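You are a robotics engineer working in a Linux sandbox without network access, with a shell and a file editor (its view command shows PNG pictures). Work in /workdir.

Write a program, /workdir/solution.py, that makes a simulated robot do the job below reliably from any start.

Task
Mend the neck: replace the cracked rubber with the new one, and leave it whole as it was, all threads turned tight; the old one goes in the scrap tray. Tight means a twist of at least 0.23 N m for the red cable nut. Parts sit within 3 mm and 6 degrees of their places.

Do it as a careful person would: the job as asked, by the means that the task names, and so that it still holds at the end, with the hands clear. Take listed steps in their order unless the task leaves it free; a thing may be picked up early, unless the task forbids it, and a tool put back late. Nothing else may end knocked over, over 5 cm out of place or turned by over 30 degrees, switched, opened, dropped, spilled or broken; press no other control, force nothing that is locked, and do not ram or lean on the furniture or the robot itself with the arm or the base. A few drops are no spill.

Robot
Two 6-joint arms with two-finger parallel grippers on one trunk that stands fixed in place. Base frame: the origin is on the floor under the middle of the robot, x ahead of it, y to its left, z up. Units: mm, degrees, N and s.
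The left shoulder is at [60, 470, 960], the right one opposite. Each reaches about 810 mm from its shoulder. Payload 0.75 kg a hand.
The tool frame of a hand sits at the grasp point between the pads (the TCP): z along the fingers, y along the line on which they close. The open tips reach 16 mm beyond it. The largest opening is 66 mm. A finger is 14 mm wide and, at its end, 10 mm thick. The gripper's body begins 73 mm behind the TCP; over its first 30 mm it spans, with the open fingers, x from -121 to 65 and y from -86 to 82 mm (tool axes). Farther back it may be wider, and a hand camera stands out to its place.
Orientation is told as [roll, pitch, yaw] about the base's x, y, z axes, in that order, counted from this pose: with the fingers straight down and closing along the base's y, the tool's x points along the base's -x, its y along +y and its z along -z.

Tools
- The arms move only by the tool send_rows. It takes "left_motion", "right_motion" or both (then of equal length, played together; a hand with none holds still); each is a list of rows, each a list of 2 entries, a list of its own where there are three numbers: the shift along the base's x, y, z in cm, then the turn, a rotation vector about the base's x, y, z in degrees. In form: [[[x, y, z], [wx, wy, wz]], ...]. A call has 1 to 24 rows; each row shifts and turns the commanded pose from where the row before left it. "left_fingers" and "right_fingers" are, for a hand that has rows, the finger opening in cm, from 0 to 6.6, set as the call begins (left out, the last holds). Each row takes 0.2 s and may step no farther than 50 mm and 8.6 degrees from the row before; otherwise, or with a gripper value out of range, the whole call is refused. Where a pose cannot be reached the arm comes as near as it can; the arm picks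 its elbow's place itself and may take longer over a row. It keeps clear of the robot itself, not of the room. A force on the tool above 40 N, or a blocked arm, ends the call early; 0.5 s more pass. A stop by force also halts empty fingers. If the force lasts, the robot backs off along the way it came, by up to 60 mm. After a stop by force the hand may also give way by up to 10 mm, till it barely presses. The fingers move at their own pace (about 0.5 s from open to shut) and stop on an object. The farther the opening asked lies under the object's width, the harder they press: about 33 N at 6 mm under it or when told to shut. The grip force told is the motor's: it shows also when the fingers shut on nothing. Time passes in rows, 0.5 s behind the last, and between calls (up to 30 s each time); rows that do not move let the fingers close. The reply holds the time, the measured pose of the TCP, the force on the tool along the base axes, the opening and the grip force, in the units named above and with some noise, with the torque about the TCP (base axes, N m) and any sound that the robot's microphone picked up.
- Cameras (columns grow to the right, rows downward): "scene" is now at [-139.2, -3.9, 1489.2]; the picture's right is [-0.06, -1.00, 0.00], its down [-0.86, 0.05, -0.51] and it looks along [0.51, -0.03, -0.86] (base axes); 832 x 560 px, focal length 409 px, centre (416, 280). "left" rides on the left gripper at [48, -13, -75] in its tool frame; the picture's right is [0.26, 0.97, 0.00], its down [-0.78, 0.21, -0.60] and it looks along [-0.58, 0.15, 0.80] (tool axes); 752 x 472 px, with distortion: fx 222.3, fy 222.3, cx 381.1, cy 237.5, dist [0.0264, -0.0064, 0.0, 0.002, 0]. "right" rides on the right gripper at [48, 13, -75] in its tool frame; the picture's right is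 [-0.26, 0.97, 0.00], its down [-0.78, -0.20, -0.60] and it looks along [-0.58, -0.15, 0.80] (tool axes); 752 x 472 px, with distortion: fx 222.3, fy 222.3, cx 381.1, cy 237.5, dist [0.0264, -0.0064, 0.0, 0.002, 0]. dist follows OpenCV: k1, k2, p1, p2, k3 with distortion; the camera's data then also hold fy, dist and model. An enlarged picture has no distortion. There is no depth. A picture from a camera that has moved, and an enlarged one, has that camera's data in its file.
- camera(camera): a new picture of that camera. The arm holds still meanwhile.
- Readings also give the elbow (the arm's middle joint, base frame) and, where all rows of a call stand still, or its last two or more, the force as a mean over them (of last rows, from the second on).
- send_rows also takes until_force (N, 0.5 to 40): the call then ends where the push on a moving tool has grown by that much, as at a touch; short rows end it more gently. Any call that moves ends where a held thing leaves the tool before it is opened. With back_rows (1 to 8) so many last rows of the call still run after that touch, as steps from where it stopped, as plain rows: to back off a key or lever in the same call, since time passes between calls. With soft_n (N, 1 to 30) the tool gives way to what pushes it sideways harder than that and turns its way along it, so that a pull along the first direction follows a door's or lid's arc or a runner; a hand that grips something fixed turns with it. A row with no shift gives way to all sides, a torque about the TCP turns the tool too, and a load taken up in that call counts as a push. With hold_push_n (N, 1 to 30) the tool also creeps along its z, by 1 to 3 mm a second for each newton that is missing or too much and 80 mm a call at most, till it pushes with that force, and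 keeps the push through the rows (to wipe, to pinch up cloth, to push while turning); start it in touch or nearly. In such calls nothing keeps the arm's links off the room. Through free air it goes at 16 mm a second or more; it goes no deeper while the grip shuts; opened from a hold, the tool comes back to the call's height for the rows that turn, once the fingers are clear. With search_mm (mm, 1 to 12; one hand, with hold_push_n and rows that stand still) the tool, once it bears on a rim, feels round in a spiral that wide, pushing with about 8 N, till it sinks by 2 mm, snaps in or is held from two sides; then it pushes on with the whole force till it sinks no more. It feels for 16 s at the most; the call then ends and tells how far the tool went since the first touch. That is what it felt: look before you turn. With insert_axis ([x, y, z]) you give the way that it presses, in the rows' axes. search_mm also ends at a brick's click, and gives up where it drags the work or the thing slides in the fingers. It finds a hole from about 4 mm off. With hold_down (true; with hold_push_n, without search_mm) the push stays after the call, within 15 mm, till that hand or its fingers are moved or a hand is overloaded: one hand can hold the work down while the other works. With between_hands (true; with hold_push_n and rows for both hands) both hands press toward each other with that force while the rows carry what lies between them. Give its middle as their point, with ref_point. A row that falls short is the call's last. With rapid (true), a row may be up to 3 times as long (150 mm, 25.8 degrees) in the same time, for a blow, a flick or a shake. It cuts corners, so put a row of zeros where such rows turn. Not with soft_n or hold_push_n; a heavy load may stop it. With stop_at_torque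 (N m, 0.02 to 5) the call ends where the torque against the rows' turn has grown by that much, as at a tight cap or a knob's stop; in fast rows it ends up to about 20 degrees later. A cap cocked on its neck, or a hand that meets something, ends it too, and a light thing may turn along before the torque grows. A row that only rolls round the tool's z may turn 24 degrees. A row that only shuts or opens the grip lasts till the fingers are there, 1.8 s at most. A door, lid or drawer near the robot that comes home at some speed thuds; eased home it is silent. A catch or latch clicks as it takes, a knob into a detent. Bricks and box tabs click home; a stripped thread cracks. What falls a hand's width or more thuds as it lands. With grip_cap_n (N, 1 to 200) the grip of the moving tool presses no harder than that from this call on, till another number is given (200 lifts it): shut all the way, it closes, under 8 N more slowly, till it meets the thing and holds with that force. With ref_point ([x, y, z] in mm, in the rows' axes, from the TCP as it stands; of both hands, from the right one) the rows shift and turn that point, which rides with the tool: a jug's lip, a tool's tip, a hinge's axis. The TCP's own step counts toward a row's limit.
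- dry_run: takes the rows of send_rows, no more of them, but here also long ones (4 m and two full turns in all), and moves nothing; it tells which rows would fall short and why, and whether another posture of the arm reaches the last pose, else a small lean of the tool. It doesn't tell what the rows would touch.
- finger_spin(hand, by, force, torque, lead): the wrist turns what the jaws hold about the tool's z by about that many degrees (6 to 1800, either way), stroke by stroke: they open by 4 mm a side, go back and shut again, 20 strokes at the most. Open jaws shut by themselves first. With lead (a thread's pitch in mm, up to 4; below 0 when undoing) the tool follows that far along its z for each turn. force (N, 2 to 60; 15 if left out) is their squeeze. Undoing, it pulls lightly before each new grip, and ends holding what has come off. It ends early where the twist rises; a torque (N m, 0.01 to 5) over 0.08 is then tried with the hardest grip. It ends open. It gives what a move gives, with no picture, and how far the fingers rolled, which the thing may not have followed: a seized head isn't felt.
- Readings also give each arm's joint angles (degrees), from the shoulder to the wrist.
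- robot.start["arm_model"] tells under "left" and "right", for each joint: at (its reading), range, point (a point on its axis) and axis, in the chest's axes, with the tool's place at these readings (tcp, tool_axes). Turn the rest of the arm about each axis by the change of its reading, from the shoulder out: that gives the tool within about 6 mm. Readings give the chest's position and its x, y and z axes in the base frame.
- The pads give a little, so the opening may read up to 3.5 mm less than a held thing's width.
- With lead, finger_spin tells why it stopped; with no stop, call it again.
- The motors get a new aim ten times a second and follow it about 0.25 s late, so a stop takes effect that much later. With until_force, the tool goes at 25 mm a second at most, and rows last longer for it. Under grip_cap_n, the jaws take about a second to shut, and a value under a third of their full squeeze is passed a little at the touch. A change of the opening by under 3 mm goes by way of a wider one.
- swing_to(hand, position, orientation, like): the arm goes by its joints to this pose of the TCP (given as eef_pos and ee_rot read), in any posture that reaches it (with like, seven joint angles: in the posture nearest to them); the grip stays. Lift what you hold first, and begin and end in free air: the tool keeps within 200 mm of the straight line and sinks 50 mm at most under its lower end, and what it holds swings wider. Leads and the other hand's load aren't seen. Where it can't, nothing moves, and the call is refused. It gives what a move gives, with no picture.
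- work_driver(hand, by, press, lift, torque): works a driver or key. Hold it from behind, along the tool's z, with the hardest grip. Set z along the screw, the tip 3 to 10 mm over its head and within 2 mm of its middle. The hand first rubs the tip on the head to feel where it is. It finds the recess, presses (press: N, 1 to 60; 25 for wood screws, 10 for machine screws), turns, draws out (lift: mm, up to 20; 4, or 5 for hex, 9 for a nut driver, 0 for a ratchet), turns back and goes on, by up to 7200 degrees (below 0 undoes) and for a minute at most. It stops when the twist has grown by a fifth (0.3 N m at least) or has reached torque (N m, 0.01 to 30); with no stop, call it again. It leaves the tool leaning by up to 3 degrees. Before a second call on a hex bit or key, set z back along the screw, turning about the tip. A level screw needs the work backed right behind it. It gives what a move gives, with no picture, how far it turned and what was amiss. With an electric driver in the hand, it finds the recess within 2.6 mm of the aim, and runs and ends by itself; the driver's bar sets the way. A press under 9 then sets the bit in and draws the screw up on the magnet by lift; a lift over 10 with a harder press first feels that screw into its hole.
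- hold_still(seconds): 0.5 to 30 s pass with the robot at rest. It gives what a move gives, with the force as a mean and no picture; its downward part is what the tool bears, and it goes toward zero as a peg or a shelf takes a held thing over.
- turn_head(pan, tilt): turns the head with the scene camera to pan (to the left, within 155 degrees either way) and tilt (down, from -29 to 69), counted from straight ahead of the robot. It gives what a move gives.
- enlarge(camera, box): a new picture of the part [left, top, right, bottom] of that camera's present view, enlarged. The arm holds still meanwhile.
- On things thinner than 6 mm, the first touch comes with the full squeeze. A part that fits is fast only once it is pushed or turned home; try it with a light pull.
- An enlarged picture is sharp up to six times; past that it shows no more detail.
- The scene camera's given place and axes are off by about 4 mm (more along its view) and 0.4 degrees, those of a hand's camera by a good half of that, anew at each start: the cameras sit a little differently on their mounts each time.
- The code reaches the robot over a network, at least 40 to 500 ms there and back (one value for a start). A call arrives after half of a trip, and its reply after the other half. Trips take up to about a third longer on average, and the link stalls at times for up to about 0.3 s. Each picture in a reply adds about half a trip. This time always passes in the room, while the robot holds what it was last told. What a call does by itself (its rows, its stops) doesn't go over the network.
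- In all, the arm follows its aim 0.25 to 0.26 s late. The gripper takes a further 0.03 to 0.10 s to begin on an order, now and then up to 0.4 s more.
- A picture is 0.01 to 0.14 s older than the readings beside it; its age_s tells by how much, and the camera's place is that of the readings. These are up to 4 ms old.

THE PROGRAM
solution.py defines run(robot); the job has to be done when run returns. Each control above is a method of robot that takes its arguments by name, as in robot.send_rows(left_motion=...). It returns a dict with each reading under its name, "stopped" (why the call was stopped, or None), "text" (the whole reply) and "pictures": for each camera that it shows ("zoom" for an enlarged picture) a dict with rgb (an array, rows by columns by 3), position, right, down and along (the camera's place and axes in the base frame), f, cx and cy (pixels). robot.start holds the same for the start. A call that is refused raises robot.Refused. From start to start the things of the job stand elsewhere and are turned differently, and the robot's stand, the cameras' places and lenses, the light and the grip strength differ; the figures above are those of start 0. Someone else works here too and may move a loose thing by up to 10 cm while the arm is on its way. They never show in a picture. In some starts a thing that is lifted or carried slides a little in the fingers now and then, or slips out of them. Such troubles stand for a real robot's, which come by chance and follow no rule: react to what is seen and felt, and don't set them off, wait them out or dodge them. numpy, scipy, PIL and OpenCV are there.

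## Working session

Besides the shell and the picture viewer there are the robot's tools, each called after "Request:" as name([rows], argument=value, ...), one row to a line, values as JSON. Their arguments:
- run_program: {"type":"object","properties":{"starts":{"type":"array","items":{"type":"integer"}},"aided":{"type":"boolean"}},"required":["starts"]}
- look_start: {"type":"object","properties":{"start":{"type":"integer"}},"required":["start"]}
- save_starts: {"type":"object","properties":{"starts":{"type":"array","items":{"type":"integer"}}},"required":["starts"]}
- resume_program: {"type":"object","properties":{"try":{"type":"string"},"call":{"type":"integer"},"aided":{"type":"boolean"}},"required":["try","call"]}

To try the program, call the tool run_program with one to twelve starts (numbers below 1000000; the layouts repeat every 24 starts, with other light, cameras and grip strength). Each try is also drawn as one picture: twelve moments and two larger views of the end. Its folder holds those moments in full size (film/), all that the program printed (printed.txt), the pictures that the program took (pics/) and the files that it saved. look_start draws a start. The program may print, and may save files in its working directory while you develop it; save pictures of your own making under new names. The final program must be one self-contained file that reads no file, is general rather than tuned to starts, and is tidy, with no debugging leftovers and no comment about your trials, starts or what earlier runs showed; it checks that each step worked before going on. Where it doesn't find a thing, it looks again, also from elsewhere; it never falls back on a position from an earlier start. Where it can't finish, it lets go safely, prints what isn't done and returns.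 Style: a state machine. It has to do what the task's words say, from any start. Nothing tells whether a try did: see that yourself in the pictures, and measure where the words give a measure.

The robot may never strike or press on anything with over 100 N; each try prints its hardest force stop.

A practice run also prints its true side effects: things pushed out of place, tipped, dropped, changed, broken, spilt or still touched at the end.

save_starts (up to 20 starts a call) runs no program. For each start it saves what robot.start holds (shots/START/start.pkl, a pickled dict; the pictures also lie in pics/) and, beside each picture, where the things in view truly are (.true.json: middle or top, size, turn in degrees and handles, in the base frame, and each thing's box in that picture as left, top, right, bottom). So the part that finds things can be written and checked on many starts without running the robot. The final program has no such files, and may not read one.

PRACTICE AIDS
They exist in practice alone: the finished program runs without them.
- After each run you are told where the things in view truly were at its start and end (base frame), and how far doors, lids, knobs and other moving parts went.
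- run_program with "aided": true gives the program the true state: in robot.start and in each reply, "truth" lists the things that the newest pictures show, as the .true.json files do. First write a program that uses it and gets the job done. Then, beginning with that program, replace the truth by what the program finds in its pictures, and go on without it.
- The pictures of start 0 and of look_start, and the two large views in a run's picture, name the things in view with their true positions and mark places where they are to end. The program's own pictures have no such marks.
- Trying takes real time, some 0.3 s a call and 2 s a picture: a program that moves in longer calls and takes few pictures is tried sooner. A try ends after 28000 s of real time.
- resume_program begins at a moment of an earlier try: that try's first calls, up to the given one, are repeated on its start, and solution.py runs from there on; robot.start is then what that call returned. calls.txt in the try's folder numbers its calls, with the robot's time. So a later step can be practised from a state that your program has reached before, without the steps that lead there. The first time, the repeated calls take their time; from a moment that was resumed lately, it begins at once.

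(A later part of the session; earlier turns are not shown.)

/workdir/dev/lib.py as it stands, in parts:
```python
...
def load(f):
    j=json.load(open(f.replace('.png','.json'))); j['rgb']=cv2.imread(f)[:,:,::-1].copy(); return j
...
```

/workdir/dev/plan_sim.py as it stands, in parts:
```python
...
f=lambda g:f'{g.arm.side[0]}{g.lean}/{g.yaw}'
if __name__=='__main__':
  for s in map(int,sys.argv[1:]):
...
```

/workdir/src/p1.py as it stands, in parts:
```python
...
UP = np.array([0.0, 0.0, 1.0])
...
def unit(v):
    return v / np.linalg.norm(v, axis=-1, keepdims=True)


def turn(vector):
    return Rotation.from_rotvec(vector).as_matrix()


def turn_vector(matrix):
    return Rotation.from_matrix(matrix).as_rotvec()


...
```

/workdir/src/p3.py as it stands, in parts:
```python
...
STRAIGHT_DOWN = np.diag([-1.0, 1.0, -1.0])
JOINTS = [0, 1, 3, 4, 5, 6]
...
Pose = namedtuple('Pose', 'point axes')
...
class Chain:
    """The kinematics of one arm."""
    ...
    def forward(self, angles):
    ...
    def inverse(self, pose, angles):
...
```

```bash
cd /workdir && sed -n 1,330p src/p5.py
```

```text
# ---------------------------------------------------------------- the job

TRAVEL = 945.0
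PARK = np.array([250.0, 400.0, 1080.0])
WIDE = (40, 0, 720, 427)
SURE, LIKELY = 0.65, 0.3
NUT_LEVEL = len(WHOLE_NECK) - 1
NUT_TRAVEL = 7.0
STROKE = 180.0
TWISTS = (0.33, 0.30, 0.27)
MOST_STATES, MOST_SETBACKS, MOST_OF_A_KIND = 250, 30, 6


def at_height(pose, height):
    return Pose(np.r_[pose.point[:2], height], pose.axes)


def raised(pose, by):
    return Pose(pose.point + by * UP, pose.axes)


class Job:
    """The state machine: each state does one step, checks it, and gives the next state."""

    def __init__(self, robot):
        self.robot = robot
        self.arms = [Arm(robot, 'left'), Arm(robot, 'right')]
        self.calibrated = []
        self.arm = self.main = self.item = self.hold = None
        self.fixture = self.bench = self.whole_view = self.view_centre = None
        self.nut_lean, self.nut_slack = LEANS[0], 0.0
        self.threaded, self.tight, self.scrapped = True, False, False
        self.setbacks = Counter()

    # ------------------------------------------------------------ moving about

    def rise(self, arm):
        if arm.pose.point[2] < TRAVEL - 10:
            arm.move(at_height(arm.pose, TRAVEL), 90, free=False)

    def park(self, arm):
        point = PARK * [1, np.sign(arm.chain.shoulder[1]), 1]
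        if np.linalg.norm(arm.pose.point - point) > 30:
            self.rise(arm)
            arm.move(Pose(point, arm.facing(point, 0)), 200)

    def travel(self, arm, pose):
        """Bring that arm's hand above a pose, over the top of the neck, with the other arm parked."""
        if self.arm not in (None, arm):
            self.park(self.arm)
        self.arm = arm
        self.rise(arm)
        if not self.hold:
            arm.anchor()
        goal = at_height(pose, max(pose.point[2], TRAVEL))
        if abs(arm.yaw(goal) - arm.yaw(arm.pose)) > 150:
            halfway = (arm.pose.point + goal.point) / 2
            arm.move(Pose(halfway, arm.facing(halfway, LEANS[0], (arm.yaw(goal) + arm.yaw(arm.pose)) / 2)), 160)
        arm.move(goal, 160)

    def holding(self):
        return self.hold is not None and abs(self.arm.opening - (2 * self.item.part.radius - 1.5)) < 4.5

    def held_lean(self):
        return upright_lean(self.item.part, self.hold.axes)

    def held_pose(self):
        """The held part's middle and frame: z along its axis, y along the fingers' closing."""
        pose = self.arm.pose
        axis = pose.axes @ self.hold.axes
        forward = unit(np.cross(pose.axes[:, 1], axis))
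        return Pose(pose.point + pose.axes @ self.hold.point, np.c_[forward, np.cross(axis, forward), axis])

    def held_solids(self):
        held = self.held_pose()
        return solids_of(self.item.part, held.point, held.axes[:, 2])

    def record_hold(self, pose, middle, axis):
        """Keep the held part's middle and axis in the tool frame."""
        self.hold = Pose((middle - pose.point) @ pose.axes, axis @ pose.axes)

    def carrying_to(self, middle, axes):
        """The hand's pose, near to axes, in which the held part stands upright there."""
        axes = turn(np.cross(axes @ self.hold.axes, UP)) @ axes
        axes = self.arm.eased(Pose(middle - axes @ self.hold.point, axes)).axes
        return Pose(middle - axes @ self.hold.point, axes)

    def resting_at(self, place, floor, axes):
        """The hand's pose in which the held part is over place, and it or a fingertip just reaches the floor."""
        middle = axes @ self.hold.point
        underside = middle[2] - depth_below(self.item.part, (axes @ self.hold.axes)[2])
        tips = (finger_corners(self.arm.opening, 1, TIP) @ axes[2]).min()
        return Pose(np.r_[place[:2] - middle[:2], floor - min(underside, tips - 0.5)], axes)

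    def pick(self, grip, middle, axis):
        """Come down round the item from just above it, and grip it; the pads centre and square it."""
        arm, part = self.arm, self.item.part
        pose = grip_pose(grip, part, middle, axis[2])
        arm.settle(raised(pose, depth_below(part, axis[2]) + depth_below(part, -axis[2]) + 3), 1.8, 90)
        arm.move(pose, 40)
        miss = gap(arm.pose, pose)[0]
        if miss[2] < -6:
            raise Setback(f'the fingers met something beside the {part.name}')
        if np.linalg.norm(miss) > 2:
            arm.move(pose, 40)
        arm.fingers(0)
        self.record_hold(arm.pose, middle, axis)
        lean = np.radians(self.held_lean())
        self.hold = Pose(self.hold.point * [1, 0, 1], -np.array([np.sin(lean), 0, np.cos(lean)]))
        note('pick', part.name, self.hold.point, self.held_lean(), arm.opening)
        if not self.holding():
            raise Setback(f'the fingers did not get the {part.name}')

    def lift(self):
        self.arm.move(at_height(self.arm.pose, TRAVEL), 70, free=False)
        if not self.holding():
            raise Setback(f'the {self.item.part.name} slipped out')

    def lower(self, pose, speed=40):
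        """Set the held part down with a light push; tells how far short it came."""
        self.arm.move(raised(pose, -2.0), speed, free=False)
        return self.arm.pose.point[2] - pose.point[2]

    def release(self, spare=14):
        self.arm.fingers(min(2 * self.item.part.radius + spare, FULL_OPENING))
        self.hold = None

    # ------------------------------------------------------------ looking

    def head_view(self, centre):
        """An enlarged view from the head of the table round a place."""
        corners = self.whole_view.pixel(centre + box_points((-230, 280), (-330, 330), [TABLE]))
        size = self.whole_view.labels.shape[::-1]
        box = np.r_[np.clip(corners.min(0), 0, size), np.clip(corners.max(0), 0, size)].astype(int)
        return View(self.robot.enlarge(camera='scene', box=box.tolist())['pictures']['zoom'])

    def new_overview(self):
        for arm in self.arms:
            self.park(arm)
        bench = self.bench
        bench.overview = self.head_view(self.view_centre).placed(bench.overview.eye, bench.overview.axes)
        bench.look_for_tray(bench.overview, self.fixture.origin, 400)
        return bench.overview

    def views_all_round(self):
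        """Views of the table: from the head, from the hands on all sides of the neck, and farther to both sides."""
        yield self.new_overview()
        origin = self.fixture.origin
        for side in (400, -400):
            yield self.head_view(origin + [0, side, 0])
        for arm in sorted(self.arms, key=lambda arm: arm is not self.main):
            away = unit((origin - arm.chain.shoulder) * [1, 1, 0])
            for side in (0, 130, -130):
                point = origin + side * np.cross(UP, away) + 1000 * UP
                point -= away * max(flat_distance(point, arm.chain.shoulder) - 560, 0)
                self.travel(arm, Pose(point, arm.facing(point, 12)))
                yield arm.look(WIDE)

    def sight_neck(self, arm, first=False):
        """Find the hand's true pose from a picture of the fixture."""
        view, pivot = arm.look(), arm.pose.point
        spread, reaches = [3, 3, 3, 1, 1, 1], (12, 8, 5, 3, 2)
        if first:
            place, score = spot_neck(view, self.fixture.origin, 50)
            if score > 0.5:
                view = view.placed(view.eye + self.fixture.origin - place, view.axes)
            pivot, spread, reaches = self.fixture.place(NUT_LEVEL), [6, 6, 8, 3, 3, 3], (30, 24, 18, 12, 8, 5, 3, 2)
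        masked = view.without_solids(self.held_solids(), 14) if self.hold else view
        moved, share = register(masked, fixture_outline(self.fixture), pivot, spread, reaches)
        note('neck', share)
        if share < 0.5:
            raise Setback('the neck does not look as it should')
        old = arm.shift
        arm.adopt(moved)
        note('  shift', arm.shift, 'change', arm.shift - old, 'swing', np.degrees(turn_vector(arm.swing)))
        return view.placed(moved.eye, moved.axes)

    def hover(self, arm, opening, lean=LEANS[0], yaw=0):
        """Bring the empty hand above the neck; gives its view from there."""
        self.travel(arm, Pose(self.fixture.origin, arm.facing(self.fixture.origin, lean, yaw)))
        arm.fingers(opening)
        return self.sight_neck(arm)

    def top_part_offset(self, view):
        """How far the uppermost part on the rod is from its place, or None if it is not seen there."""
        level = len(self.fixture.parts) - 1
        part, below = self.fixture.parts[level], copy.copy(self.fixture)
        below.parts = self.fixture.parts[:level]
        place = self.nut_place() if part is NUT else self.fixture.place(level)
        middle, share = fit_part(view, part, place, [1, 1, 5, 2, 2, 0.1], (12, 8, 5, 3, 2), below)
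        top = self.fixture.at(middle[2] - middle_height(part)) + top_face(part)
        note('top', part.name, middle - place, share, view.share(top, part.colour))
        return middle - place if share > 0.5 and view.share(top, part.colour) > 0.6 else None

    def sight_held(self, view):
        """Measure how the part lies in the fingers."""
        held = self.held_pose()
        middle, axis, strength = fit_held(view, self.item.part, *held)
        note('held', self.item.part.name, (middle - held.point) @ held.axes, axis @ held.axes * 57, strength)
        if strength > 1.5:
            self.record_hold(self.arm.pose, middle, axis)
        return strength > 1.5

    def look_closely(self, grip):
        """Bring the open hand above the loose item as for that grip, and measure how the item lies."""
        arm, item, was = grip.arm, self.item, self.item.middle
        pose = grip_pose(grip, item.part, was, item.axis[2])
        self.travel(arm, pose)
        arm.fingers(opening_for(item.part))
        arm.move(raised(pose, 50), 130)
        view = arm.look()
        item.middle, score = self.bench.look_for(view, item, was, 120)
        if score < LIKELY or not (self.bench.measure(view, item) or flat_distance(item.middle, was) > 20):
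            item.mistaken.append(was)
            item.lose()
            raise Setback(f'the {item.part.name} is not where it was seen')

    # ------------------------------------------------------------ the nut

    def nut_place(self):
        return self.fixture.place(NUT_LEVEL) + self.nut_slack * UP

    def nut_pose(self, roll=0.0):
        """The pose that has the nut on the last joint's axis, turned anticlockwise by roll."""
        pose = grip_pose(Grip(self.main, self.nut_lean, 0), NUT, self.nut_place(), on_pad=0)
        return Pose(pose.point, pose.axes @ about_z(-roll))

    def nut_roll(self):
        return self.arm.yaw(self.arm.pose)

    def least_nut_lean(self):
        top = self.fixture.place(NUT_LEVEL) + (NUT_TRAVEL + 5) * UP
        poses = ((lean, grip_pose(Grip(self.main, lean, 0), NUT, top, on_pad=0)) for lean in range(LEANS[0]))
        return next((lean for lean, pose in poses if self.main.spare_reach(pose) > SPARE_REACH), LEANS[0])

    def reach_for_nut(self):
        """Bring the open fingers round the nut on the rod."""
        self.item = self.bench.items[NUT_LEVEL]
        offset = self.top_part_offset(self.hover(self.main, opening_for(NUT)))
        if offset is None:
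            raise Setback('the nut is not on the rod')
        self.nut_slack += offset[2]
        self.arm.settle(raised(self.nut_pose(), NUT.height + 3), 2, 60)
        self.arm.settle(self.nut_pose(), 1.5, 40)

    def regrip_nut(self, roll):
        arm, start = self.arm, self.nut_roll()
        arm.fingers(opening_for(NUT))
        arm.follow([self.nut_pose(angle) for angle in np.linspace(start, roll, int(abs(roll - start) / 23) + 2)[1:]],
                   rapid=True)
        if np.linalg.norm(self.nut_pose().point - arm.pose.point) > 3:
            arm.settle(self.nut_pose(roll), 1.5, 40)
        arm.fingers(0)
        if abs(arm.opening - 2 * NUT.radius + 1.5) > 4:
            raise Setback('the fingers did not get the nut')

    def turn_nut(self, degrees, pace=23, twist=0.4):
        """Turn the gripped nut, and reckon how far it has gone on its thread. Tells whether it holds that twist."""
        start = self.nut_roll()
        stalled = self.arm.roll(degrees, pace, twist)
        self.nut_slack = float(np.clip(self.nut_slack + PITCH * (self.nut_roll() - start) / 360, -0.5, NUT_TRAVEL))
        note('turn', self.nut_roll() - start, self.nut_slack, self.arm.pose.point - self.nut_pose().point, self.arm.torque[2], stalled)
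        return stalled

    def nut_comes_off(self):
        """Pull lightly: a loose nut is taken along, else the hand comes back."""
        start = self.arm.pose
        for height in (11, 24):
            self.arm.move(raised(start, height), 40, free=False)
            note('pull', self.arm.pose.point - start.point)
            if self.arm.pose.point[2] < start.point[2] + height - 6:
                self.arm.move(start, 40, free=False)
                return False
        self.nut_slack = NUT_TRAVEL
        self.record_hold(start, self.nut_place(), UP)
        self.fixture.parts.pop()
        return True

    # ------------------------------------------------------------ the states

    def survey(self):
        """Find the neck, its cracked rubber, the tray and the new rubber with the head's camera."""
        for arm in self.arms:
            self.park(arm)
        for pan, tilt in ((0, 50), (25, 50), (-25, 50), (0, 35)):
            self.robot.turn_head(pan=pan, tilt=tilt)
            self.whole_view = View(self.robot.camera(camera='scene')['pictures']['scene'])
            self.view_centre, score = spot_neck(self.whole_view, [480, 0], 400)
            if score > 0.6:
                break
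        else:
            raise Setback('the neck is not in sight')
        view = self.head_view(self.view_centre)
        place = spot_neck(view, self.view_centre, 30)[0]
        yaw = plate_yaw(view, place)
        for freedom in (3, 0.3):
            fixture = Fixture(place, yaw, WHOLE_NECK)
            moved, share = register(view, fixture_outline(fixture), fixture.at(830),
                                    [8, 8, 8, 0.3, 0.3, freedom], (10, 6, 3, 2))
            yaw -= np.degrees(turn_vector(moved.axes.T @ view.axes)[2])
        toward = unit((moved.eye - place) * [1, 1, 0])
        wall = np.array([RUBBER.radius * about_z(a) @ toward + z * UP for z in (2, 4, 6) for a in range(-50, 51, 10)])
        brown = {level: moved.share(fixture.at(seat(level)) + wall, 'brown')
                 for level, part in enumerate(WHOLE_NECK) if part is RUBBER}
        level = max(brown, key=brown.get)
        note('survey', place, yaw, share, brown[level])
        if share < 0.5 or brown[level] < 0.3:
            raise Setback('the cracked rubber cannot be made out')
        fixture.parts[level] = CRACKED
        self.fixture, self.bench = fixture, Bench(self.arms, fixture, moved)
        self.main = min(self.arms, key=lambda arm: flat_distance(arm.chain.shoulder, place))
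        self.item = self.bench.new
        self.spot_new(moved)
        return self.calibrate

    def spot_new(self, view):
        new = self.bench.new
        if new.astray:
            middle, score = self.bench.look_for(view, new, self.fixture.origin, 300)
            if score > SURE:
                new.middle, new.astray = middle, False

    def calibrate(self):
        """Let each hand find its camera's mounting and its true pose, the main arm last."""
        for arm in sorted(self.arms, key=lambda arm: arm is self.main):
            if arm in self.calibrated:
                continue
            away = (self.fixture.origin - arm.chain.shoulder) * [1, 1, 0]
```

```bash
cd /workdir && sed -n 330,640p src/p5.py; cat dev/hook.py; cat dev/x_post.py; cat dev/x_grem.py
```

```text
            away = (self.fixture.origin - arm.chain.shoulder) * [1, 1, 0]
            back = max(np.linalg.norm(away) - 580, 0) + 15 * (self.setbacks.total() % 3)
            point = self.fixture.at(980) - back * unit(away)
            arm.fingers(FULL_OPENING)
            self.travel(arm, Pose(point, arm.facing(point, 12)))
            if not arm.calibrate():
                raise Setback('the fingers cannot be made out')
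            self.spot_new(self.sight_neck(arm, first=True))
            self.calibrated.append(arm)
        self.nut_lean = self.least_nut_lean()
        note('nut lean', self.nut_lean)
        return self.plan

    def due(self, item):
        """Whether it is this item's turn to go to where it belongs."""
        return item is self.bench.scrap or (self.scrapped and item.level == len(self.fixture.parts))

    def plan(self):
        bench, on_rod = self.bench, self.fixture.parts
        if not bench.tray_in_sight and not self.scrapped:
            return self.search_tray
        for item in bench.items + [bench.scrap]:
            if item.astray:
                self.item = item
                return self.fetch
        if CRACKED in on_rod:
            self.item = bench.scrap if on_rod[-1] is CRACKED else bench.items[len(on_rod) - 1]
            return self.undo_nut if on_rod[-1] is NUT else self.take_off
        if not self.scrapped or len(on_rod) < len(WHOLE_NECK):
            self.item = bench.items[len(on_rod)] if self.scrapped else bench.scrap
            return self.fetch
        return self.check if self.tight else self.tighten

    def undo_nut(self):
        self.reach_for_nut()
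        for _ in range(20):
            self.regrip_nut(-STROKE / 2)
            self.turn_nut(STROKE)
            if self.nut_slack > NUT_TRAVEL - 0.3 and self.nut_comes_off():
                return self.carry
        raise Setback('the nut does not come off')

    def take_off(self):
        item, part = self.item, self.item.part
        grip = self.bench.grip_on_rod(item, self.arm)
        if grip is None:
            raise Setback(f'there is no free place for the {part.name}')
        offset = self.top_part_offset(self.hover(grip.arm, opening_for(part), grip.lean))
        if offset is None:
            raise Setback(f'the {part.name} is not on top of the neck')
        self.pick(grip, self.fixture.place(item.level) + offset * [1, 1, 0], UP)
        self.fixture.parts.pop()
        self.lift()
        return self.carry

    def carry(self):
        """Choose where the held item goes next."""
        if not self.due(self.item) or not self.bench.delivers(self.item, self.arm, self.held_lean()):
            return self.lay_down
        return self.drop_in_tray if self.item is self.bench.scrap else self.put_on

    def lay_down(self):
        """Put the held item on a free place of the mat, as upright as the hand can turn it."""
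        arm, item, part, lean = self.arm, self.item, self.item.part, self.held_lean()
        leans = np.clip(lean, 0, MOST_LEAN), np.clip(lean, LEANS[1], LEANS[-2])
        spot, pose = next(filter(None, (self.bench.free_spot(item, arm, slant) for slant in leans)), (None, None))
        if spot is None:
            raise Setback('there is no free place on the mat')
        self.travel(arm, pose)
        view = arm.look()
        seen = 0 < lean + 5 < LEANS[-1] and self.sight_held(view)
        floor = spot + ring(np.linspace(8, part.radius + 8, 3), -middle_height(part), 16)
        view = view.without_solids(self.held_solids(), 8)
        note('lay', part.name, spot, arm.side, lean, arm.yaw(pose), view.share(floor, 'mat'), view.in_sight(floor))
        if view.share(floor, 'mat') < 0.9 and view.in_sight(floor) > 0.5:
            self.bench.spoiled.append(spot)
            raise Setback('something lies in that place')
        pose = self.resting_at(spot, TABLE, pose.axes)
        arm.move(raised(pose, 12), 110)
        if self.lower(pose) > 7:
            self.bench.spoiled.append(spot)
            raise Setback(f'the {part.name} met something')
        held = self.held_pose()
        item.middle, item.axis = np.r_[held.point[:2], spot[2]], UP
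        item.astray = not seen or held.axes[2, 2] < 0.95
        self.release()
        self.rise(arm)
        return self.plan

    def drop_in_tray(self):
        arm, bench = self.arm, self.bench
        for _ in range(3):
            grip, was = bench.scrap_grip(arm), bench.scrap_place()
            if grip is None:
                return self.lay_down
            self.travel(arm, grip_pose(grip, CRACKED, was))
            view = arm.look(WIDE).without_solids(self.held_solids() + self.fixture.solids(), 8)
            if not bench.look_for_tray(view, was, 200):
                return self.lay_down
            if flat_distance(bench.scrap_place(), was) < 15:
                break
        place = bench.scrap_place()
        pose = self.resting_at(place, TRAY_FLOOR, grip_pose(grip, CRACKED, place).axes)
        arm.settle(raised(pose, 32), 3, 110)
        if self.lower(raised(pose, 2)) > 9:
            raise Setback('the cracked rubber met the rim of the tray')
        self.release(8)
        bench.scrap.middle, self.scrapped = place, True
        self.rise(arm)
        return self.plan

    def fetch(self):
        """Look at a loose item till the hand stands over it as it is to grip it, and pick it up."""
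        item, grip, was = self.item, None, None
        if item.middle is None:
            return self.search
        for _ in range(6):
            costs = self.bench.grips(item, self.arm)
            if not costs:
                item.mistaken.append(item.middle)
                item.lose()
                raise Setback(f'the {item.part.name} is out of reach')
            best = min(costs, key=costs.get)
            if grip in costs and costs[grip] < costs[best] + 15 and flat_distance(item.middle, was) < 20:
                self.pick(grip, item.middle, item.axis)
                self.lift()
                item.middle, item.axis, item.astray, item.mistaken = None, UP, False, []
                return self.carry
            grip, was = best, item.middle
            note('fetch', item.part.name, was, item.axis * 57, grip.arm.side, grip[1:], costs[grip])
            self.look_closely(grip)
            if not item.astray and not self.due(item):
                return self.plan
        raise Setback(f'the {item.part.name} does not lie still')

    def search(self):
        item, bench = self.item, self.bench
        middle, score = None, LIKELY
        for view in self.views_all_round():
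            middle, score = max((middle, score), bench.look_for(view, item, self.fixture.origin, 700),
                                key=lambda found: found[1])
            if score > SURE:
                break
        if middle is None:
            item.mistaken.clear()
            raise Setback(f'the {item.part.name} is nowhere to be seen')
        item.middle = middle
        if item is bench.scrap and bench.inside_tray(middle) > 15:
            item.astray, self.scrapped = False, True
        return self.plan

    def search_tray(self):
        if not any(self.bench.look_for_tray(view, self.fixture.origin, 400) for view in self.views_all_round()):
            raise Setback('the scrap tray is nowhere to be seen')
        return self.plan

    def put_on(self):
        """Thread the held item onto the rod, set it down and see that it sits there."""
        arm, part, rod = self.arm, self.item.part, self.fixture
        place = rod.place(self.item.level)
        if part is NUT:
            self.nut_slack, self.threaded = NUT_TRAVEL, False
            place = self.nut_place()
        lean = self.held_lean()
        axes, over_tip = arm.facing(rod.origin, lean), resting_on(part, rod.at(ROD_TIP + 3))
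        self.travel(arm, Pose(rod.origin, arm.facing(rod.origin, max(lean, LEANS[0]))))
        seen = self.sight_held(self.sight_neck(arm))
        above = self.carrying_to(over_tip, axes)
        slid = np.linalg.norm(above.point - grip_pose(Grip(arm, lean, 0), part, over_tip).point)
        tipped, leaning = (np.degrees(np.arccos(min((a @ self.hold.axes)[2], 1))) for a in (axes, above.axes))
        if not seen or slid > 7 or tipped > 12 or leaning > 3:
            note('bad hold', seen, slid, tipped, leaning)
            return self.lay_down
        arm.settle(above, 1.5, 60)
        entered = self.carrying_to(rod.at(max(over_tip[2] - 16, place[2] - 4)), axes)
        for radius in (2.2, 3.5):
            arm.wriggle(entered, radius)
            depth = ROD_TIP - self.held_pose().point[2] + middle_height(part)
            note('wriggle', part.name, depth, arm.pose.point - entered.point)
            if depth > (3.5 if part is NUT else 6):
                break
        else:
            raise Setback(f'the {part.name} missed the rod')
        if part is not NUT and self.lower(self.carrying_to(place, axes), 50) > 6:
            raise Setback(f'the {part.name} stuck on the rod')
        self.release()
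        rod.parts.append(part)
        offset = self.top_part_offset(self.hover(arm, opening_for(part), max(lean, LEANS[0])))
        if offset is None or abs(offset[2]) > 3:
            raise Setback(f'the {part.name} does not sit in its place')
        return self.plan

    def tighten(self):
        """Turn the nut down till a quick stroke and then a slow one are both stopped by the twist."""
        self.reach_for_nut()
        twist = TWISTS[min(self.setbacks['tighten', self.item], len(TWISTS) - 1)]
        stalled = False
        for stroke in range(int(self.nut_slack / PITCH * 360 / STROKE) + 8):
            self.regrip_nut(STROKE / 2)
            if stalled and self.turn_nut(-60, 3, twist):
                self.tight = True
                self.release()
                self.rise(self.arm)
                return self.plan
            if not self.threaded:
                self.arm.move(raised(self.arm.pose, -3), 30, free=False)
            stalled = self.turn_nut(-STROKE / 2 - self.nut_roll(), twist=twist)
            if not self.threaded and stroke == 2:
                if self.nut_comes_off():
                    raise Setback('the thread has not taken')
                self.threaded = True
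        raise Setback('the nut does not get tight')

    def check(self):
        self.nut_slack = 0.0
        offset = self.top_part_offset(self.hover(self.main, opening_for(NUT)))
        if offset is None or abs(offset[2]) > 2.5:
            self.tight = False
            raise Setback('the nut does not sit in its place')
        view = self.new_overview()
        places = grid(self.bench.tray.point, 35, 3) + TRAY_FLOOR * UP
        score = view.share(places + top_face(CRACKED), 'brown').max()
        note('scrap', score)
        if score < 0.5:
            self.scrapped = False
            self.bench.scrap.lose()
            raise Setback('the cracked rubber is not in the tray')
        print('The neck is mended and the cracked rubber lies in the scrap tray.')
        return None

    def recover(self):
        """Get the hand clear after a setback."""
        if self.fixture is None:
            return self.survey
        if len(self.calibrated) < len(self.arms):
            return self.calibrate
        if self.holding():
            self.lift()
            self.item.middle, self.item.axis, self.item.astray = None, UP, False
            return self.carry
        if self.hold:
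            self.item.lose()
        self.release()
        self.rise(self.arm)
        return self.take_stock

    def take_stock(self):
        """Find out whether the item at hand is on the rod: a part that was lost may have fallen onto it."""
        item, fixture = self.item, self.fixture
        if item.middle is not None or len(fixture.parts) - item.level not in (0, 1):
            return self.plan
        below = fixture.parts[:item.level]
        fixture.parts, item.astray = below + [item.part], False
        with contextlib.suppress(Setback):
            view = self.hover(self.main, FULL_OPENING, yaw=(0, 25, -25)[self.setbacks.total() % 3])
            if self.top_part_offset(view) is not None:
                return self.plan
        fixture.parts = below
        item.lose()
        return self.plan

    def give_up(self):
        """Let go safely and tell what is not done."""
        with contextlib.suppress(Setback, self.robot.Refused):
            if self.holding():
                self.lay_down()
        with contextlib.suppress(Setback, self.robot.Refused):
            if self.holding():
                self.arm.move(at_height(self.arm.pose, TABLE + TIP), 25, free=False, until_force=12)
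        for arm in sorted(self.arms, key=lambda arm: arm is not self.arm):
            with contextlib.suppress(Setback, self.robot.Refused):
                arm.fingers(FULL_OPENING)
                self.park(arm)
        parts = self.fixture.parts if self.fixture else [CRACKED]
        undone = [text for text, done in (('the cracked rubber is not in the scrap tray', self.scrapped),
                                          ('the neck is not whole with the new rubber', parts == WHOLE_NECK),
                                          ('the nut is not tight', self.tight)) if not done]
        print('Not done:', '; '.join(undone) or 'the result could not be checked')
        return None

    def after_setback(self, state, trouble):
        print(f'Setback in {state.__name__}: {trouble}')
        step = state.__name__, self.item
        self.setbacks[step] += 1
        hopeless = self.setbacks[step] >= MOST_OF_A_KIND or self.setbacks.total() >= MOST_SETBACKS
        return self.give_up if hopeless else self.recover


def note(*words):
    print(*[round(float(w), 2) if isinstance(w, float) else w for w in words])


def run(robot):
    job = Job(robot)
    state = job.survey
    for _ in range(MOST_STATES):
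        note('==', state.__name__)
        try:
            state = state()
        except (Setback, robot.Refused) as trouble:
            state = job.after_setback(state, trouble)
        if state is None:
            return
    job.give_up()


# ---- dev hook
import sys, pickle, time, traceback
LIMIT = 2200
class _Spy:
    def __init__(s, robot):
        s._r = robot; s.start = robot.start; s.Refused = robot.Refused; s.log = []; s.last = dict(robot.start); s.npic = 0
        s.log.append(s._strip(robot.start, ('start', {})))
    def _strip(s, r, call):
        e = {k: v for k, v in r.items() if k != 'pictures'}
        e['pics'] = {c: {k: v for k, v in p.items() if k != 'rgb'} for c, p in r.get('pictures', {}).items()}
        e['call'] = call; return e
    def __getattr__(s, name):
        f = getattr(s._r, name)
        def call(**kw):
            if s.last['t'] > LIMIT: raise RuntimeError('time limit')
            r = f(**kw); s.last.update(r); s.log.append(s._strip(r, (name, kw))); return r
        return call
_run = run
SPY = None
class _Out:
    def __init__(s): s.f = open('log.txt', 'w'); s.nl = True
    def write(s, t):
        if s.nl and t.strip(): s.f.write('%d t%.0f ' % (len(SPY.log) - 1, SPY.last['t']))
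        s.nl = t.endswith('\n'); s.f.write(t); s.f.flush()
    def flush(s): pass
_reg = register; _nreg = [0]
def register(view, outline, pivot, spread, reaches):
    moved, share = _reg(view, outline, pivot, spread, reaches)
    im = np.clip(view.image, 0, 255).astype(np.uint8)[:, :, ::-1].copy()
    e = outline(moved)
    if len(e.points):
        f, m = find_edges(moved, e, 2)
        for p, q, w in zip(e.pixels, f, m):
            cv2.circle(im, (int(p[0] * 16), int(p[1] * 16)), 16, (0, 255, 0) if w > 0 and np.linalg.norm(p - q) < 1.2 else (255, 0, 255), -1, cv2.LINE_AA, 4)
    cv2.putText(im, '%.2f' % share, (5, 460), 0, 0.7, (0, 255, 255), 2)
    _nreg[0] += 1
    cv2.imwrite('fit_%04d_%03d.jpg' % (len(SPY.log) - 1, _nreg[0]), im)
    return moved, share
def run(robot):
    global SPY
    np.set_printoptions(precision=1, suppress=True, linewidth=220)
    SPY = _Spy(robot); out = sys.stdout; sys.stdout = _Out()
    try:
        _run(SPY)
    except Exception:
        traceback.print_exc(file=sys.stdout); print('CRASH', file=out)
    finally:
        sys.stdout = out; pickle.dump(SPY.log, open('log.pkl', 'wb'))
        print(''.join(open('log.txt').readlines()[-2:])[-300:])

def run(robot):
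    import random
    global note
    rnd = random.Random(int(abs(robot.start['left_eef_pos'][0]) * 10))
    note = lambda *a: None
    job = Job(robot); state = job.survey
    while state != job.undo_nut: state = state()
    b = job.bench; item = job.item = b.new; job.scrapped = True; job.due = lambda i: True
    job.fetch(); arm = job.arm; o = job.fixture.origin
    job.travel(arm, Pose(o, arm.facing(o, 12))); job.sight_held(job.sight_neck(arm))
    print('MARK', len(SPY.log) - 1, arm.side, arm.shift.tolist(), arm.swing.tolist(), job.hold.point.tolist(), job.hold.axes.tolist(), o.tolist())
    n = 0
    while n < 55:
        p = o + [rnd.uniform(-170, 170), rnd.uniform(-230, 230), rnd.choice([800, 800, 800, 945])]
        lean, yaw = rnd.choice([-28, -28, 0, 12, 12, 28, 40, 50, 50]), rnd.choice([0, rnd.uniform(-90, 90), rnd.uniform(-165, 165)])
        pose = Pose(p, arm.facing(p, lean, yaw))
        low = raised(pose, -35)
        if not b.workable(arm, low, item) or b.finger_room(low, item) < 25 or b.distance(low.point + HAND @ low.axes.T).min() < 30: continue
        try:
            job.travel(arm, pose); arm.move(pose, 130); n += 1
            print('POSE', len(SPY.log) - 1, lean, round(yaw))
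        except Setback as e:
            print('Setback', e)
            if 'left the tool' in str(e): break
    job.rise(arm)

# ---- dev gremlin: deliberate drops to exercise the recovery
import random
QUOTA = {'cable nut': 1, 'bushing': 2, 'head plate': 1, 'rubber': 1, 'neck disc': 1}
CHANCE, STOP_AT = 1.0, 5
class G: job = None; rows = None; rnd = None; quota = dict(QUOTA)
_init = Job.__init__
def _i(self, robot):
    _init(self, robot); G.job = self; G.quota = dict(QUOTA); G.rows = None
    G.rnd = random.Random(int(abs(robot.start['left_eef_pos'][0]) * 10 + robot.start['right_eef_pos'][2] * 100))
Job.__init__ = _i
_carry = Job.carry
def carry(self):
    name = self.item.part.name
    if G.quota.get(name, 0) > 0 and abs(self.held_lean() - 12) < 20 and G.rnd.random() < CHANCE:
        G.quota[name] -= 1; G.rows = G.rnd.randint(1, 8)
    return _carry(self)
Job.carry = carry
_plan = Job.plan
def plan(self):
    state = _plan(self); G.rows = None
    if STOP_AT and len(self.fixture.parts) <= STOP_AT and state == self.take_off: print('test over'); return None
    return state
Job.plan = plan
_send = Arm.send
def send(self, aims, rapid=False, **o):
    if G.rows is None or not G.job.hold: return _send(self, aims, rapid, **o)
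    if G.rows >= len(aims) - 3: G.rows = max(G.rows - (len(aims) - 3), 1); return _send(self, aims, rapid, **o)
    k, G.rows = G.rows, None
    _send(self, aims[:k], rapid, **o)
    print('GREMLIN', G.job.item.part.name, (self.pose.point - G.job.fixture.origin).round())
    try: _send(self, aims[k:k + 2], rapid, **{self.side + '_fingers': min(6.6, G.job.item.part.radius / 5 + 0.6)})
    except Setback: pass
    self.fingers(0); self.aim = None
    raise Setback('the held thing left the tool')
Arm.send = send
_look = Bench.measure
def measure(self, view, item):
    if item.astray:
        d = dict(view.__dict__); d['image'] = d['image'].astype(np.float16)
        T = SPY.last.get('truth') or []; T = T['things'] if isinstance(T, dict) else T
        T = [t for t in T if item.part.name in t['name'] and 'centre' in t]
        t = min(T, key=lambda t: np.linalg.norm(np.array(t['centre']) - item.middle)) if T else None
        pickle.dump((d, t, self.fixture.origin, self.fixture.axes, len(self.fixture.parts)), open(f'tumble_{len(SPY.log) - 1}.pkl', 'wb'))
        print('TRUTH', t and (np.array(t['centre']), t['tilt']))
    return _look(self, view, item)
Bench.measure = measure
```

```bash
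cd /workdir && ls runs | tail -8 && head -c 900 runs/019_start16/log.txt; echo; python3 - <<'E'
import pickle
L=pickle.load(open('runs/019_start16/log.pkl','rb'))
print(len(L)); e=L[60]
for k,v in e.items():
    if k not in('call','text'): print(k, str(v)[:700])
print(L[0]['arm_model']['left'])
E
```

```text
018_start11
018_start20
018_start6
018_start8
019_start1
019_start11
019_start16
019_start3
30 t61 MARK 30 left [6.361200739452329, 2.9575623716910364, 1.4215648545534805] [[0.9998887702764725, -0.0033167826688613932, 0.014541183849208248], [0.002865285834950791, 0.9995164816850928, 0.030961152706944946], [-0.014636844335203607, -0.030916044258382264, 0.9994148092735703]] [4.450510592666888, 0.18899999999999983, 11.270960952859307] [-0.21115743516578533, 0.005305738151278137, -0.9774376638522229] [392.0, -24.0, 0.0]
32 t67 POSE 32 0 0
36 t80 POSE 36 12 -110
39 t90 POSE 39 12 0
42 t99 POSE 42 12 0
45 t109 POSE 45 28 60
48 t120 POSE 48 28 -76
50 t127 POSE 50 40 8
52 t131 POSE 52 12 0
55 t142 POSE 55 28 -123
59 t156 POSE 59 12 -9
63 t171 POSE 63 0 -134
66 t181 POSE 66 0 -58
69 t190 POSE 69 40 0
71 t197 POSE 71 12 36
73 t204 POSE 73 -28 55
76 t214 POSE 76 40 8
80 t229 POSE 80 28 -163
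84 t246 POSE 84 12 0
87 t256 POSE 87 40 -32
91 t270 POSE 91 -28 59
94 t280 POSE 94 28 14
96 t286 PO
201
stopped None
t 159.9
left_eef_pos [493.8, 96.7, 938.1]
left_ee_rot [1.9, -10.6, -49.2]
left_wrist_force [3.1, -2.9, -0.1]
left_ft_torque [0.07, 0.04, -0.01]
left_opening 46.3
left_grasp_force 33.0
left_joint angles [40.8, 39.2, 0.0, 54.8, -0.4, 75.3, -8.2]
left_elbow [237.4, 314.8, 1154.6]
right_eef_pos [242.4, -398.6, 1081.5]
right_ee_rot [-0.6, -3.1, 20.8]
right_wrist_force [0.4, -0.9, -0.7]
right_ft_torque [0.02, 0.0, 0.0]
right_opening 65.8
right_grasp_force 0.0
right_joint angles [22.0, -32.8, 0.0, 115.8, -0.7, 94.0, 1.2]
right_elbow [-43.9, -512.3, 1246.2]
left joints allow a turn about the tool's z of [160.0, -180.0]
chest position [-0.1, -0.0, 959.9]
chest axes [[1.0, 0.0, 0.0], [0.0, 1.0, 0.0], [0.0, 0.0, 1.0]]
head pan, tilt [0.1, 49.9]
truth [{'name': 'rubber', 'centre': [385.0, -27.0, 780.0], 'size': [48.0, 48.0, 16.0], 'yaw': -90.0, 'tilt': 0, 'foot_top_z': [772.0, 788.0]}, {'name': 'neck disc', 'centre': [385.0, -27.0, 792.0], 'size': [57.0, 57.0, 9.0], 'yaw': -90.0, 'tilt': 0, 'foot_top_z': [788.0, 797.0]}, {'name': 'rubber', 'centre': [385.0, -27.0, 805.0], 'size': [48.0, 48.0, 16.0], 'yaw': -90.0, 'tilt': 0, 'foot_top_z': [797.0, 813.0]}, {'name': 'neck disc', 'centre': [385.0, -27.0, 817.0], 'size': [57.0, 57.0, 9.0], 'yaw': -90.0, 'tilt': 0, 'foot_top_z': [813.0, 822.0]}, {'name': 'rubber', 'centre': [492.0, 98.0, 928.0], 'size': [48.0, 48.0, 16.0], 'yaw': 136.0, 'tilt': 0, 'foot_top_z': [920.0, 936.0]}, {'name': 'neck d
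pics {}
{'at': [60.03, 12.5, 0.0, 69.14, 0.01, 99.14, 59.77], 'range': [[-175.0, 175.0], [-104.0, 70.0], [0.0, 0.0], [2.0, 178.0], [-175.0, 175.0], [-105.0, 126.0], [-175.0, 175.0]], 'point': [[60.0, 470.0, -48.1], [60.0, 470.0, 0.0], [60.0, 470.0, 0.0], [121.5, 363.4, 280.0], [220.3, 192.0, 309.1], [269.7, 106.3, 323.6], [269.0, 107.5, 218.9]], 'axis': [[0.0, 0.0, -1.0], [0.8663, 0.4995, 0.0], [0.0, 0.0, 0.0], [0.8663, 0.4995, 0.0], [-0.4942, 0.8571, -0.1454], [0.8663, 0.4995, -0.0002], [0.007, -0.0118, 0.9999]], 'slides': [False, False, False, False, False, False, False], 'tcp': [268.4, 108.6, 123.9], 'tool_axes': [[-1.0, 0.0039, 0.0062], [0.0039, 0.9999, 0.0117], [-0.0062, 0.0118, -0.9999]]}
```

```bash
cd /workdir && cat > dev/kin.py <<'E'
import pickle, sys, re, ast, numpy as np
from scipy.optimize import least_squares
src=''.join(open(f'/workdir/src/p{k}.py').read() for k in (1,2,3))
exec(src)
np.set_printoptions(precision=2,suppress=True,linewidth=200)
def load(run):
    L=pickle.load(open(f'/workdir/runs/{run}/log.pkl','rb')); txt=open(f'/workdir/runs/{run}/log.txt').read().splitlines()
    m=[l for l in txt if 'MARK' in l][0].split(' ',5); c0,side=int(m[3]),m[4]
    shift,swing,hp,ha,o=[np.array(x) for x in ast.literal_eval('['+re.sub(r'\] \[','], [',m[5])+']')]
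    ch=Chain(L[0]['arm_model'][side],np.array(L[0]['chest position']),np.array(L[0]['chest axes']))
    calls=[c0]+[int(l.split()[3]) for l in txt if 'POSE' in l]
    D=[]
    for c in calls:
        e=L[c]
        if f'{side}_eef_pos' not in e or 'truth' not in e: continue
        p=np.array(e[f'{side}_eef_pos']); R=Rotation.from_euler('xyz',e[f'{side}_ee_rot'],degrees=True).as_matrix()@STRAIGHT_DOWN
        q=np.radians(e[f'{side}_joint angles'])[JOINTS]; q=ch.inverse(Pose(p,R),q)
        T=[t for t in e['truth'] if t['name']=='rubber']
        if not T: continue
        t=min(T,key=lambda t:np.linalg.norm(t['centre']-p))
        if np.linalg.norm(t['centre']-p)>40: continue
        D.append((c,q,p,R,np.array(t['centre']),t['tilt'],t['yaw']))
    return ch,D,shift,swing,hp,ha,o
def grav(ch,q):
    # torque about each joint of unit weights at elbow, wrist, tcp
    swing, shift, pts, axs = np.eye(3), np.zeros(3), [], []
    for point, axis, joint in zip(ch.points, ch.axes, turn(ch.axes * (q - ch.zero)[:, None])):
        pts.append(swing @ point + shift); axs.append(swing @ axis)
        shift, swing = shift + swing @ (point - joint @ point), swing @ joint
    tip=swing@ch.tool.point+shift; R=swing@ch.tool.axes
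    ms=[(1,(pts[1]+pts[2])/2,1.0),(2,(pts[2]+pts[4])/2,1.0),(4,pts[4],0.3),(5,tip+R@[0,0,-100],0.9)]
    tau=np.zeros(6)
    for j,c,m in ms:
        for i in range(j+1): tau[i]+=axs[i]@np.cross(c-pts[i],-UP*9.81*m)/1000
    return tau
if __name__=='__main__':
  for run in sys.argv[1:]:
    ch,D,shift,swing,hp,ha,o=load(run)
    print(run,len(D),'shift',shift,'swing',np.degrees(turn_vector(swing)),'hold',hp)
    cur=np.array([c-(p+shift+swing@R@hp) for _,q,p,R,c,_,_ in D]); print(' current rms',np.sqrt((cur**2).mean(0)),'max',np.abs(cur).max(0))
    taus=[grav(ch,d[1]) for d in D]
    def res(x,mode):
        r=[]
        for (c,q,p,R,cen,tilt,yaw),tau in zip(D,taus):
            dq=np.radians(x[:6])
            if 'g' in mode: dq=dq+np.radians(x[11:17])*tau
            if 'b' in mode: dq=dq+np.radians(x[17:23])*np.tanh(tau/0.05)
            P=ch.forward(q+dq)[0]
            e=cen-(P.point+P.axes@(hp+x[6:9])+(x[23:26] if 's' in mode else 0))
            ax=P.axes@unit(ha+[x[9],x[10],0])
            tl=np.degrees(np.arccos(np.clip(ax[2],-1,1)))
            r+=list(e)+[(tl-tilt)*(tilt>3)]
        return np.r_[r,x[:6]/5,x[6:9]/5,x[9:11]/0.1,x[11:]/5]
    for mode in ('','g','gb','gs'):
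        s=least_squares(res,np.zeros(26),args=(mode,)); r=s.fun[:4*len(D)].reshape(-1,4)
        print(' ',mode.ljust(3),'rms',np.sqrt((r**2).mean(0)),'off',s.x[:6],'hold',s.x[6:9],s.x[9:11]*57,'g',s.x[11:17],'b',s.x[17:23],'s',s.x[23:])
E
python3 dev/kin.py 019_start16 019_start3 019_start11
```

```text
019_start16 55 shift [6.36 2.96 1.42] swing [-1.77  0.84  0.18] hold [ 4.45  0.19 11.27]
 current rms [7.7  3.77 1.6 ] max [10.61  6.55  5.25]
      rms [0.55 0.72 0.62 0.29] off [-0.27 -0.45  0.69  1.33 -0.93  0.04] hold [ 0.69 -0.09 -0.2 ] [ 0.07 -0.27] g [0. 0. 0. 0. 0. 0.] b [0. 0. 0. 0. 0. 0.] s [0. 0. 0.]
  g   rms [0.47 0.69 0.54 0.26] off [-0.29 -0.89  0.82  1.39 -0.95 -0.07] hold [ 0.76 -0.09  0.5 ] [ 0.08 -0.47] g [-0.    0.03 -0.02  0.51 -0.15  0.  ] b [0. 0. 0. 0. 0. 0.] s [0. 0. 0.]
  gb  rms [0.48 0.69 0.54 0.25] off [-0.3  -0.45  0.41  1.4  -0.95 -0.07] hold [ 0.74 -0.09  0.5 ] [ 0.08 -0.48] g [ 0.    0.03 -0.01  0.49 -0.21 -0.  ] b [-0.   -0.45  0.41  0.01  0.02  0.01] s [0. 0. 0.]
  gs  rms [0.37 0.33 0.4  0.24] off [-0.45 -0.27  0.21  1.42 -1.05  0.08] hold [ 0.78 -0.12  0.36] [-0.07  0.43] g [ 0.    0.    0.01  0.1  -0.09  0.  ] b [ 0. -0. -0.  0.  0. -0.] s [-2.78  1.03  0.24]
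019_start3 55 shift [ 7.82  0.63 -0.73] swing [ 0.09 -1.16  0.96] hold [ 2.84  0.15 11.52]
 current rms [9.21 2.65 1.29] max [13.45  6.26  3.8 ]
      rms [0.51 0.59 0.52 0.32] off [ 0.51 -0.14  0.41 -0.88 -0.88 -0.1 ] hold [ 1.23 -0.27 -0.04] [-0.5  -0.76] g [0. 0. 0. 0. 0. 0.] b [0. 0. 0. 0. 0. 0.] s [0. 0. 0.]
  g   rms [0.43 0.54 0.51 0.33] off [ 0.51 -0.39  0.5  -0.88 -0.89 -0.11] hold [ 1.25 -0.21  0.19] [-0.5  -0.83] g [ 0.    0.02 -0.02  0.31 -0.16 -0.  ] b [0. 0. 0. 0. 0. 0.] s [0. 0. 0.]
  gb  rms [0.43 0.52 0.5  0.32] off [ 0.51 -0.19  0.26 -0.87 -0.9  -0.11] hold [ 1.28 -0.22  0.18] [-0.5 -0.8] g [ 0.    0.02 -0.02  0.14  0.15 -0.  ] b [ 0.   -0.19  0.26  0.05 -0.12  0.  ] s [0. 0. 0.]
  gs  rms [0.33 0.35 0.49 0.3 ] off [ 0.32 -0.04  0.16 -0.95 -0.93 -0.08] hold [ 1.26 -0.21 -0.15] [-0.52 -0.66] g [ 0.    0.01  0.01  0.02 -0.13  0.  ] b [ 0. -0.  0. -0.  0.  0.] s [-1.98 -0.82  0.31]
019_start11 55 shift [-1.25  2.8   2.69] swing [-5.84  4.81  1.96] hold [2.84 0.19 9.35]
 current rms [6.67 5.2  8.03] max [15.89 13.78 19.34]
      rms [1.81 1.75 1.42 0.59] off [-2.16 -1.19  1.83  7.06 -1.98 -0.12] hold [ 1.67  0.39 -2.7 ] [-0.35 -0.63] g [0. 0. 0. 0. 0. 0.] b [0. 0. 0. 0. 0. 0.] s [0. 0. 0.]
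  g   rms [1.55 1.63 1.21 0.61] off [-2.13 -2.58  2.08  6.82 -1.91 -0.16] hold [ 1.66  0.25 -0.63] [-0.28 -0.93] g [-0.    0.11 -0.04  1.53 -0.08  0.  ] b [0. 0. 0. 0. 0. 0.] s [0. 0. 0.]
  gb  rms [1.56 1.61 1.19 0.7 ] off [-2.12 -1.28  1.11  6.77 -1.78  0.73] hold [ 1.67  0.3  -0.45] [-0.01  4.46] g [ 0.    0.11 -0.09  1.59  0.43  0.  ] b [ 0.   -1.27  1.11  0.03 -0.11  0.02] s [0. 0. 0.]
  gs  rms [0.5  0.46 0.7  0.27] off [-2.22 -0.45  0.18  7.01 -1.78 -0.1 ] hold [ 1.44 -0.01 -1.29] [-0.63 -0.6 ] g [ 0.    0.01 -0.03 -0.27 -0.36  0.01] b [-0. -0.  0.  0. -0. -0.] s [-5.87  5.93 -1.44]
```

```bash
cd /workdir && cat > dev/kin2.py <<'E'
exec(open('/workdir/dev/kin.py').read().split("if __name__")[0])
for run in sys.argv[1:]:
    ch,D,shift,swing,hp,ha,o=load(run)
    L=pickle.load(open(f'/workdir/runs/{run}/log.pkl','rb'))
    T=[t for t in L[0]['truth'] if t['name']=='neck disc'][0]['centre']; off=np.r_[o[:2]-T[:2],0]
    _,q,p,R,*_=D[0]; true=Pose(p+shift,swing@R)
    d=np.zeros(6); J=[0,3,4]
    for _ in range(4):
        P,jac=ch.forward(q+d); d[J]+=np.linalg.solve(jac[3:,J],turn_vector(true.axes@P.axes.T))
    s=true.point-ch.forward(q+d)[0].point
    print(run,'d',np.degrees(d),'s',s,'frame off',off)
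    cur=np.array([c+off-(p+shift+swing@R@hp) for _,q,p,R,c,_,_ in D]); print(' current rms',np.sqrt((cur**2).mean(0)),'max',np.abs(cur).max(0))
    new=[]
    for _,q,p,R,c,_,_ in D:
        P=ch.forward(q+d)[0]; new.append(c+off-(P.point+s+P.axes@hp))
    new=np.array(new); print(' new     rms',np.sqrt((new**2).mean(0)),'max',np.abs(new).max(0),'mean',new.mean(0))
e=[e for e in L if e['call'][0]=='enlarge'][2]; print({k:str(v)[:80] for k,v in e.items()})
E
python3 dev/kin2.py 019_start16 019_start3 019_start11
```

```text
019_start16 d [ 1.11  0.    0.    2.27 -0.6   0.  ] s [15.42 15.67  1.51] frame off [7. 3. 0.]
 current rms [1.44 1.33 1.6 ] max [3.61 3.55 5.25]
 new     rms [2.64 3.17 1.39] max [8.53 6.71 4.44] mean [ 0.81 -1.28 -1.  ]
019_start3 d [ 1.27  0.    0.    1.39 -2.1   0.  ] s [ 5.85 10.48  0.6 ] frame off [7. 3. 0.]
 current rms [2.51 1.95 1.29] max [6.45 5.21 3.8 ]
 new     rms [6.22 6.28 3.31] max [13.32 11.84  9.86] mean [ 4.01  5.93 -1.37]
019_start11 d [-3.77  0.    0.    4.31 -6.48  0.  ] s [-12.64   7.45  18.39] frame off [3. 1. 0.]
 current rms [6.44 5.36 8.03] max [18.89 14.78 19.34]
 new     rms [16.7   8.47 18.19] max [20.87 14.57 28.06] mean [-16.28  -2.38 -17.56]
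{'stopped': 'None', 'text': '1.60 times; it has an f, cx and cy of its own', '1.60 times; it has an f, cx and cy of its own': '', 'truth': "[{'name': 'rubber', 'centre': [385.0, -27.0, 780.0], 'size': [48.0, 48.0, 16.0],", 'pics': "{'zoom': {'position': array([ 332.7,   27.5, 1033.3]), 'right': array([ 0.67,  0", 'call': "('enlarge', {'camera': 'left', 'box': [140, 0, 620, 300]})"}
```

```bash
cd /workdir && sed -i "s/calls=\[c0\]+/calls=[c0-1]+/" dev/kin.py && sed -i '/^e=\[e for/d' dev/kin2.py && python3 dev/kin2.py 019_start16 019_start3 019_start11
```

```text
019_start16 d [-0.26  0.    0.    1.66 -1.04  0.  ] s [7.04 7.6  0.84] frame off [7. 3. 0.]
 current rms [1.44 1.32 1.59] max [3.61 3.55 5.25]
 new     rms [2.   1.26 0.6 ] max [3.18 2.51 1.76] mean [-1.83 -1.12 -0.33]
019_start3 d [-0.98  0.    0.   -0.84 -0.8   0.  ] s [-2.78 -6.97 -1.25] frame off [7. 3. 0.]
 current rms [2.5  1.93 1.28] max [6.45 5.21 3.8 ]
 new     rms [2.77 3.19 0.94] max [6.26 6.13 2.07] mean [0.16 2.4  0.4 ]
019_start11 d [-2.45  0.    0.    7.2  -2.36  0.  ] s [-5.96  8.93  2.93] frame off [3. 1. 0.]
 current rms [6.38 5.31 7.96] max [18.89 14.78 19.34]
 new     rms [0.96 1.64 1.09] max [2.7  4.55 2.85] mean [ 0.32 -1.18 -0.37]
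```

```bash
cd /workdir && cat > dev/kin2.py <<'E'
exec(open('/workdir/dev/kin.py').read().split("if __name__")[0])
for run in sys.argv[1:]:
  ch,D,shift,swing,hp,ha,o=load(run)
  L=pickle.load(open(f'/workdir/runs/{run}/log.pkl','rb'))
  T=[t for t in L[0]['truth'] if t['name']=='neck disc'][0]['centre']; off=np.r_[o[:2]-T[:2],0]
  _,q,p,R,*_=D[0]; true=Pose(p+shift,swing@R)
  for sig in ([1.3,.3,.3,5,2,.8,6,6,3],[1.3,.3,.3,5,2,1.5,6,6,3],[1.3,.1,.1,5,2,1,5,5,5]):
    S=np.r_[np.radians(sig[:6]),sig[6:]]; d=np.zeros(6)
    for _ in range(3):
        P,jac=ch.forward(q+d)
        miss=np.r_[true.point-P.point,turn_vector(true.axes@P.axes.T)]+jac@d
        x=S*np.linalg.lstsq(np.c_[jac,np.eye(6,3)]*S,miss,rcond=None)[0]; d,s=x[:6],x[6:]
    new=[]
    for _,qq,p,R,c,_,_ in D:
        P=ch.forward(qq+d)[0]; new.append(c+off-(P.point+s+P.axes@hp))
    new=np.array(new); print(run,'d',np.degrees(d),'s',s,' rms',np.sqrt((new**2).mean(0)),'max',np.abs(new).max(0))
E
python3 dev/kin2.py 019_start16 019_start3 019_start11
```

```text
019_start16 d [-0.78 -0.05 -0.03  1.77 -0.96 -0.54] s [2.82 4.64 0.16]  rms [1.06 1.39 0.59] max [2.32 2.74 2.07]
019_start16 d [-0.95 -0.05 -0.03  1.8  -0.96 -0.7 ] s [1.47 3.76 0.15]  rms [0.94 1.54 0.6 ] max [2.36 3.09 2.15]
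019_start16 d [-0.95 -0.01 -0.    1.8  -1.03 -0.7 ] s [1.4  3.88 0.74]  rms [0.9  1.62 0.63] max [2.22 3.1  2.11]
019_start3 d [-0.46  0.06  0.01 -0.95 -0.87  0.53] s [ 0.31 -3.25 -0.63]  rms [1.77 2.24 0.88] max [4.36 4.44 2.08]
019_start3 d [-0.29  0.06  0.01 -0.98 -0.87  0.7 ] s [ 1.39 -2.06 -0.63]  rms [1.57 1.96 0.87] max [3.82 3.98 2.08]
019_start3 d [-0.36  0.01  0.   -0.97 -0.81  0.63] s [ 1.11 -2.62 -1.19]  rms [1.67 2.12 0.91] max [4.2  4.41 2.06]
019_start11 d [-2.14 -0.18 -0.09  7.15 -2.09  0.31] s [-3.09 10.18  0.65]  rms [1.08 1.44 0.97] max [2.53 3.5  2.45]
019_start11 d [-2.05 -0.18 -0.09  7.13 -2.09  0.41] s [-2.31 10.69  0.65]  rms [1.22 1.47 0.96] max [2.8  3.3  2.43]
019_start11 d [-2.17 -0.03 -0.01  7.15 -2.32  0.28] s [-3.62 10.37  2.59]  rms [1.05 1.56 1.05] max [2.83 3.92 2.71]
```

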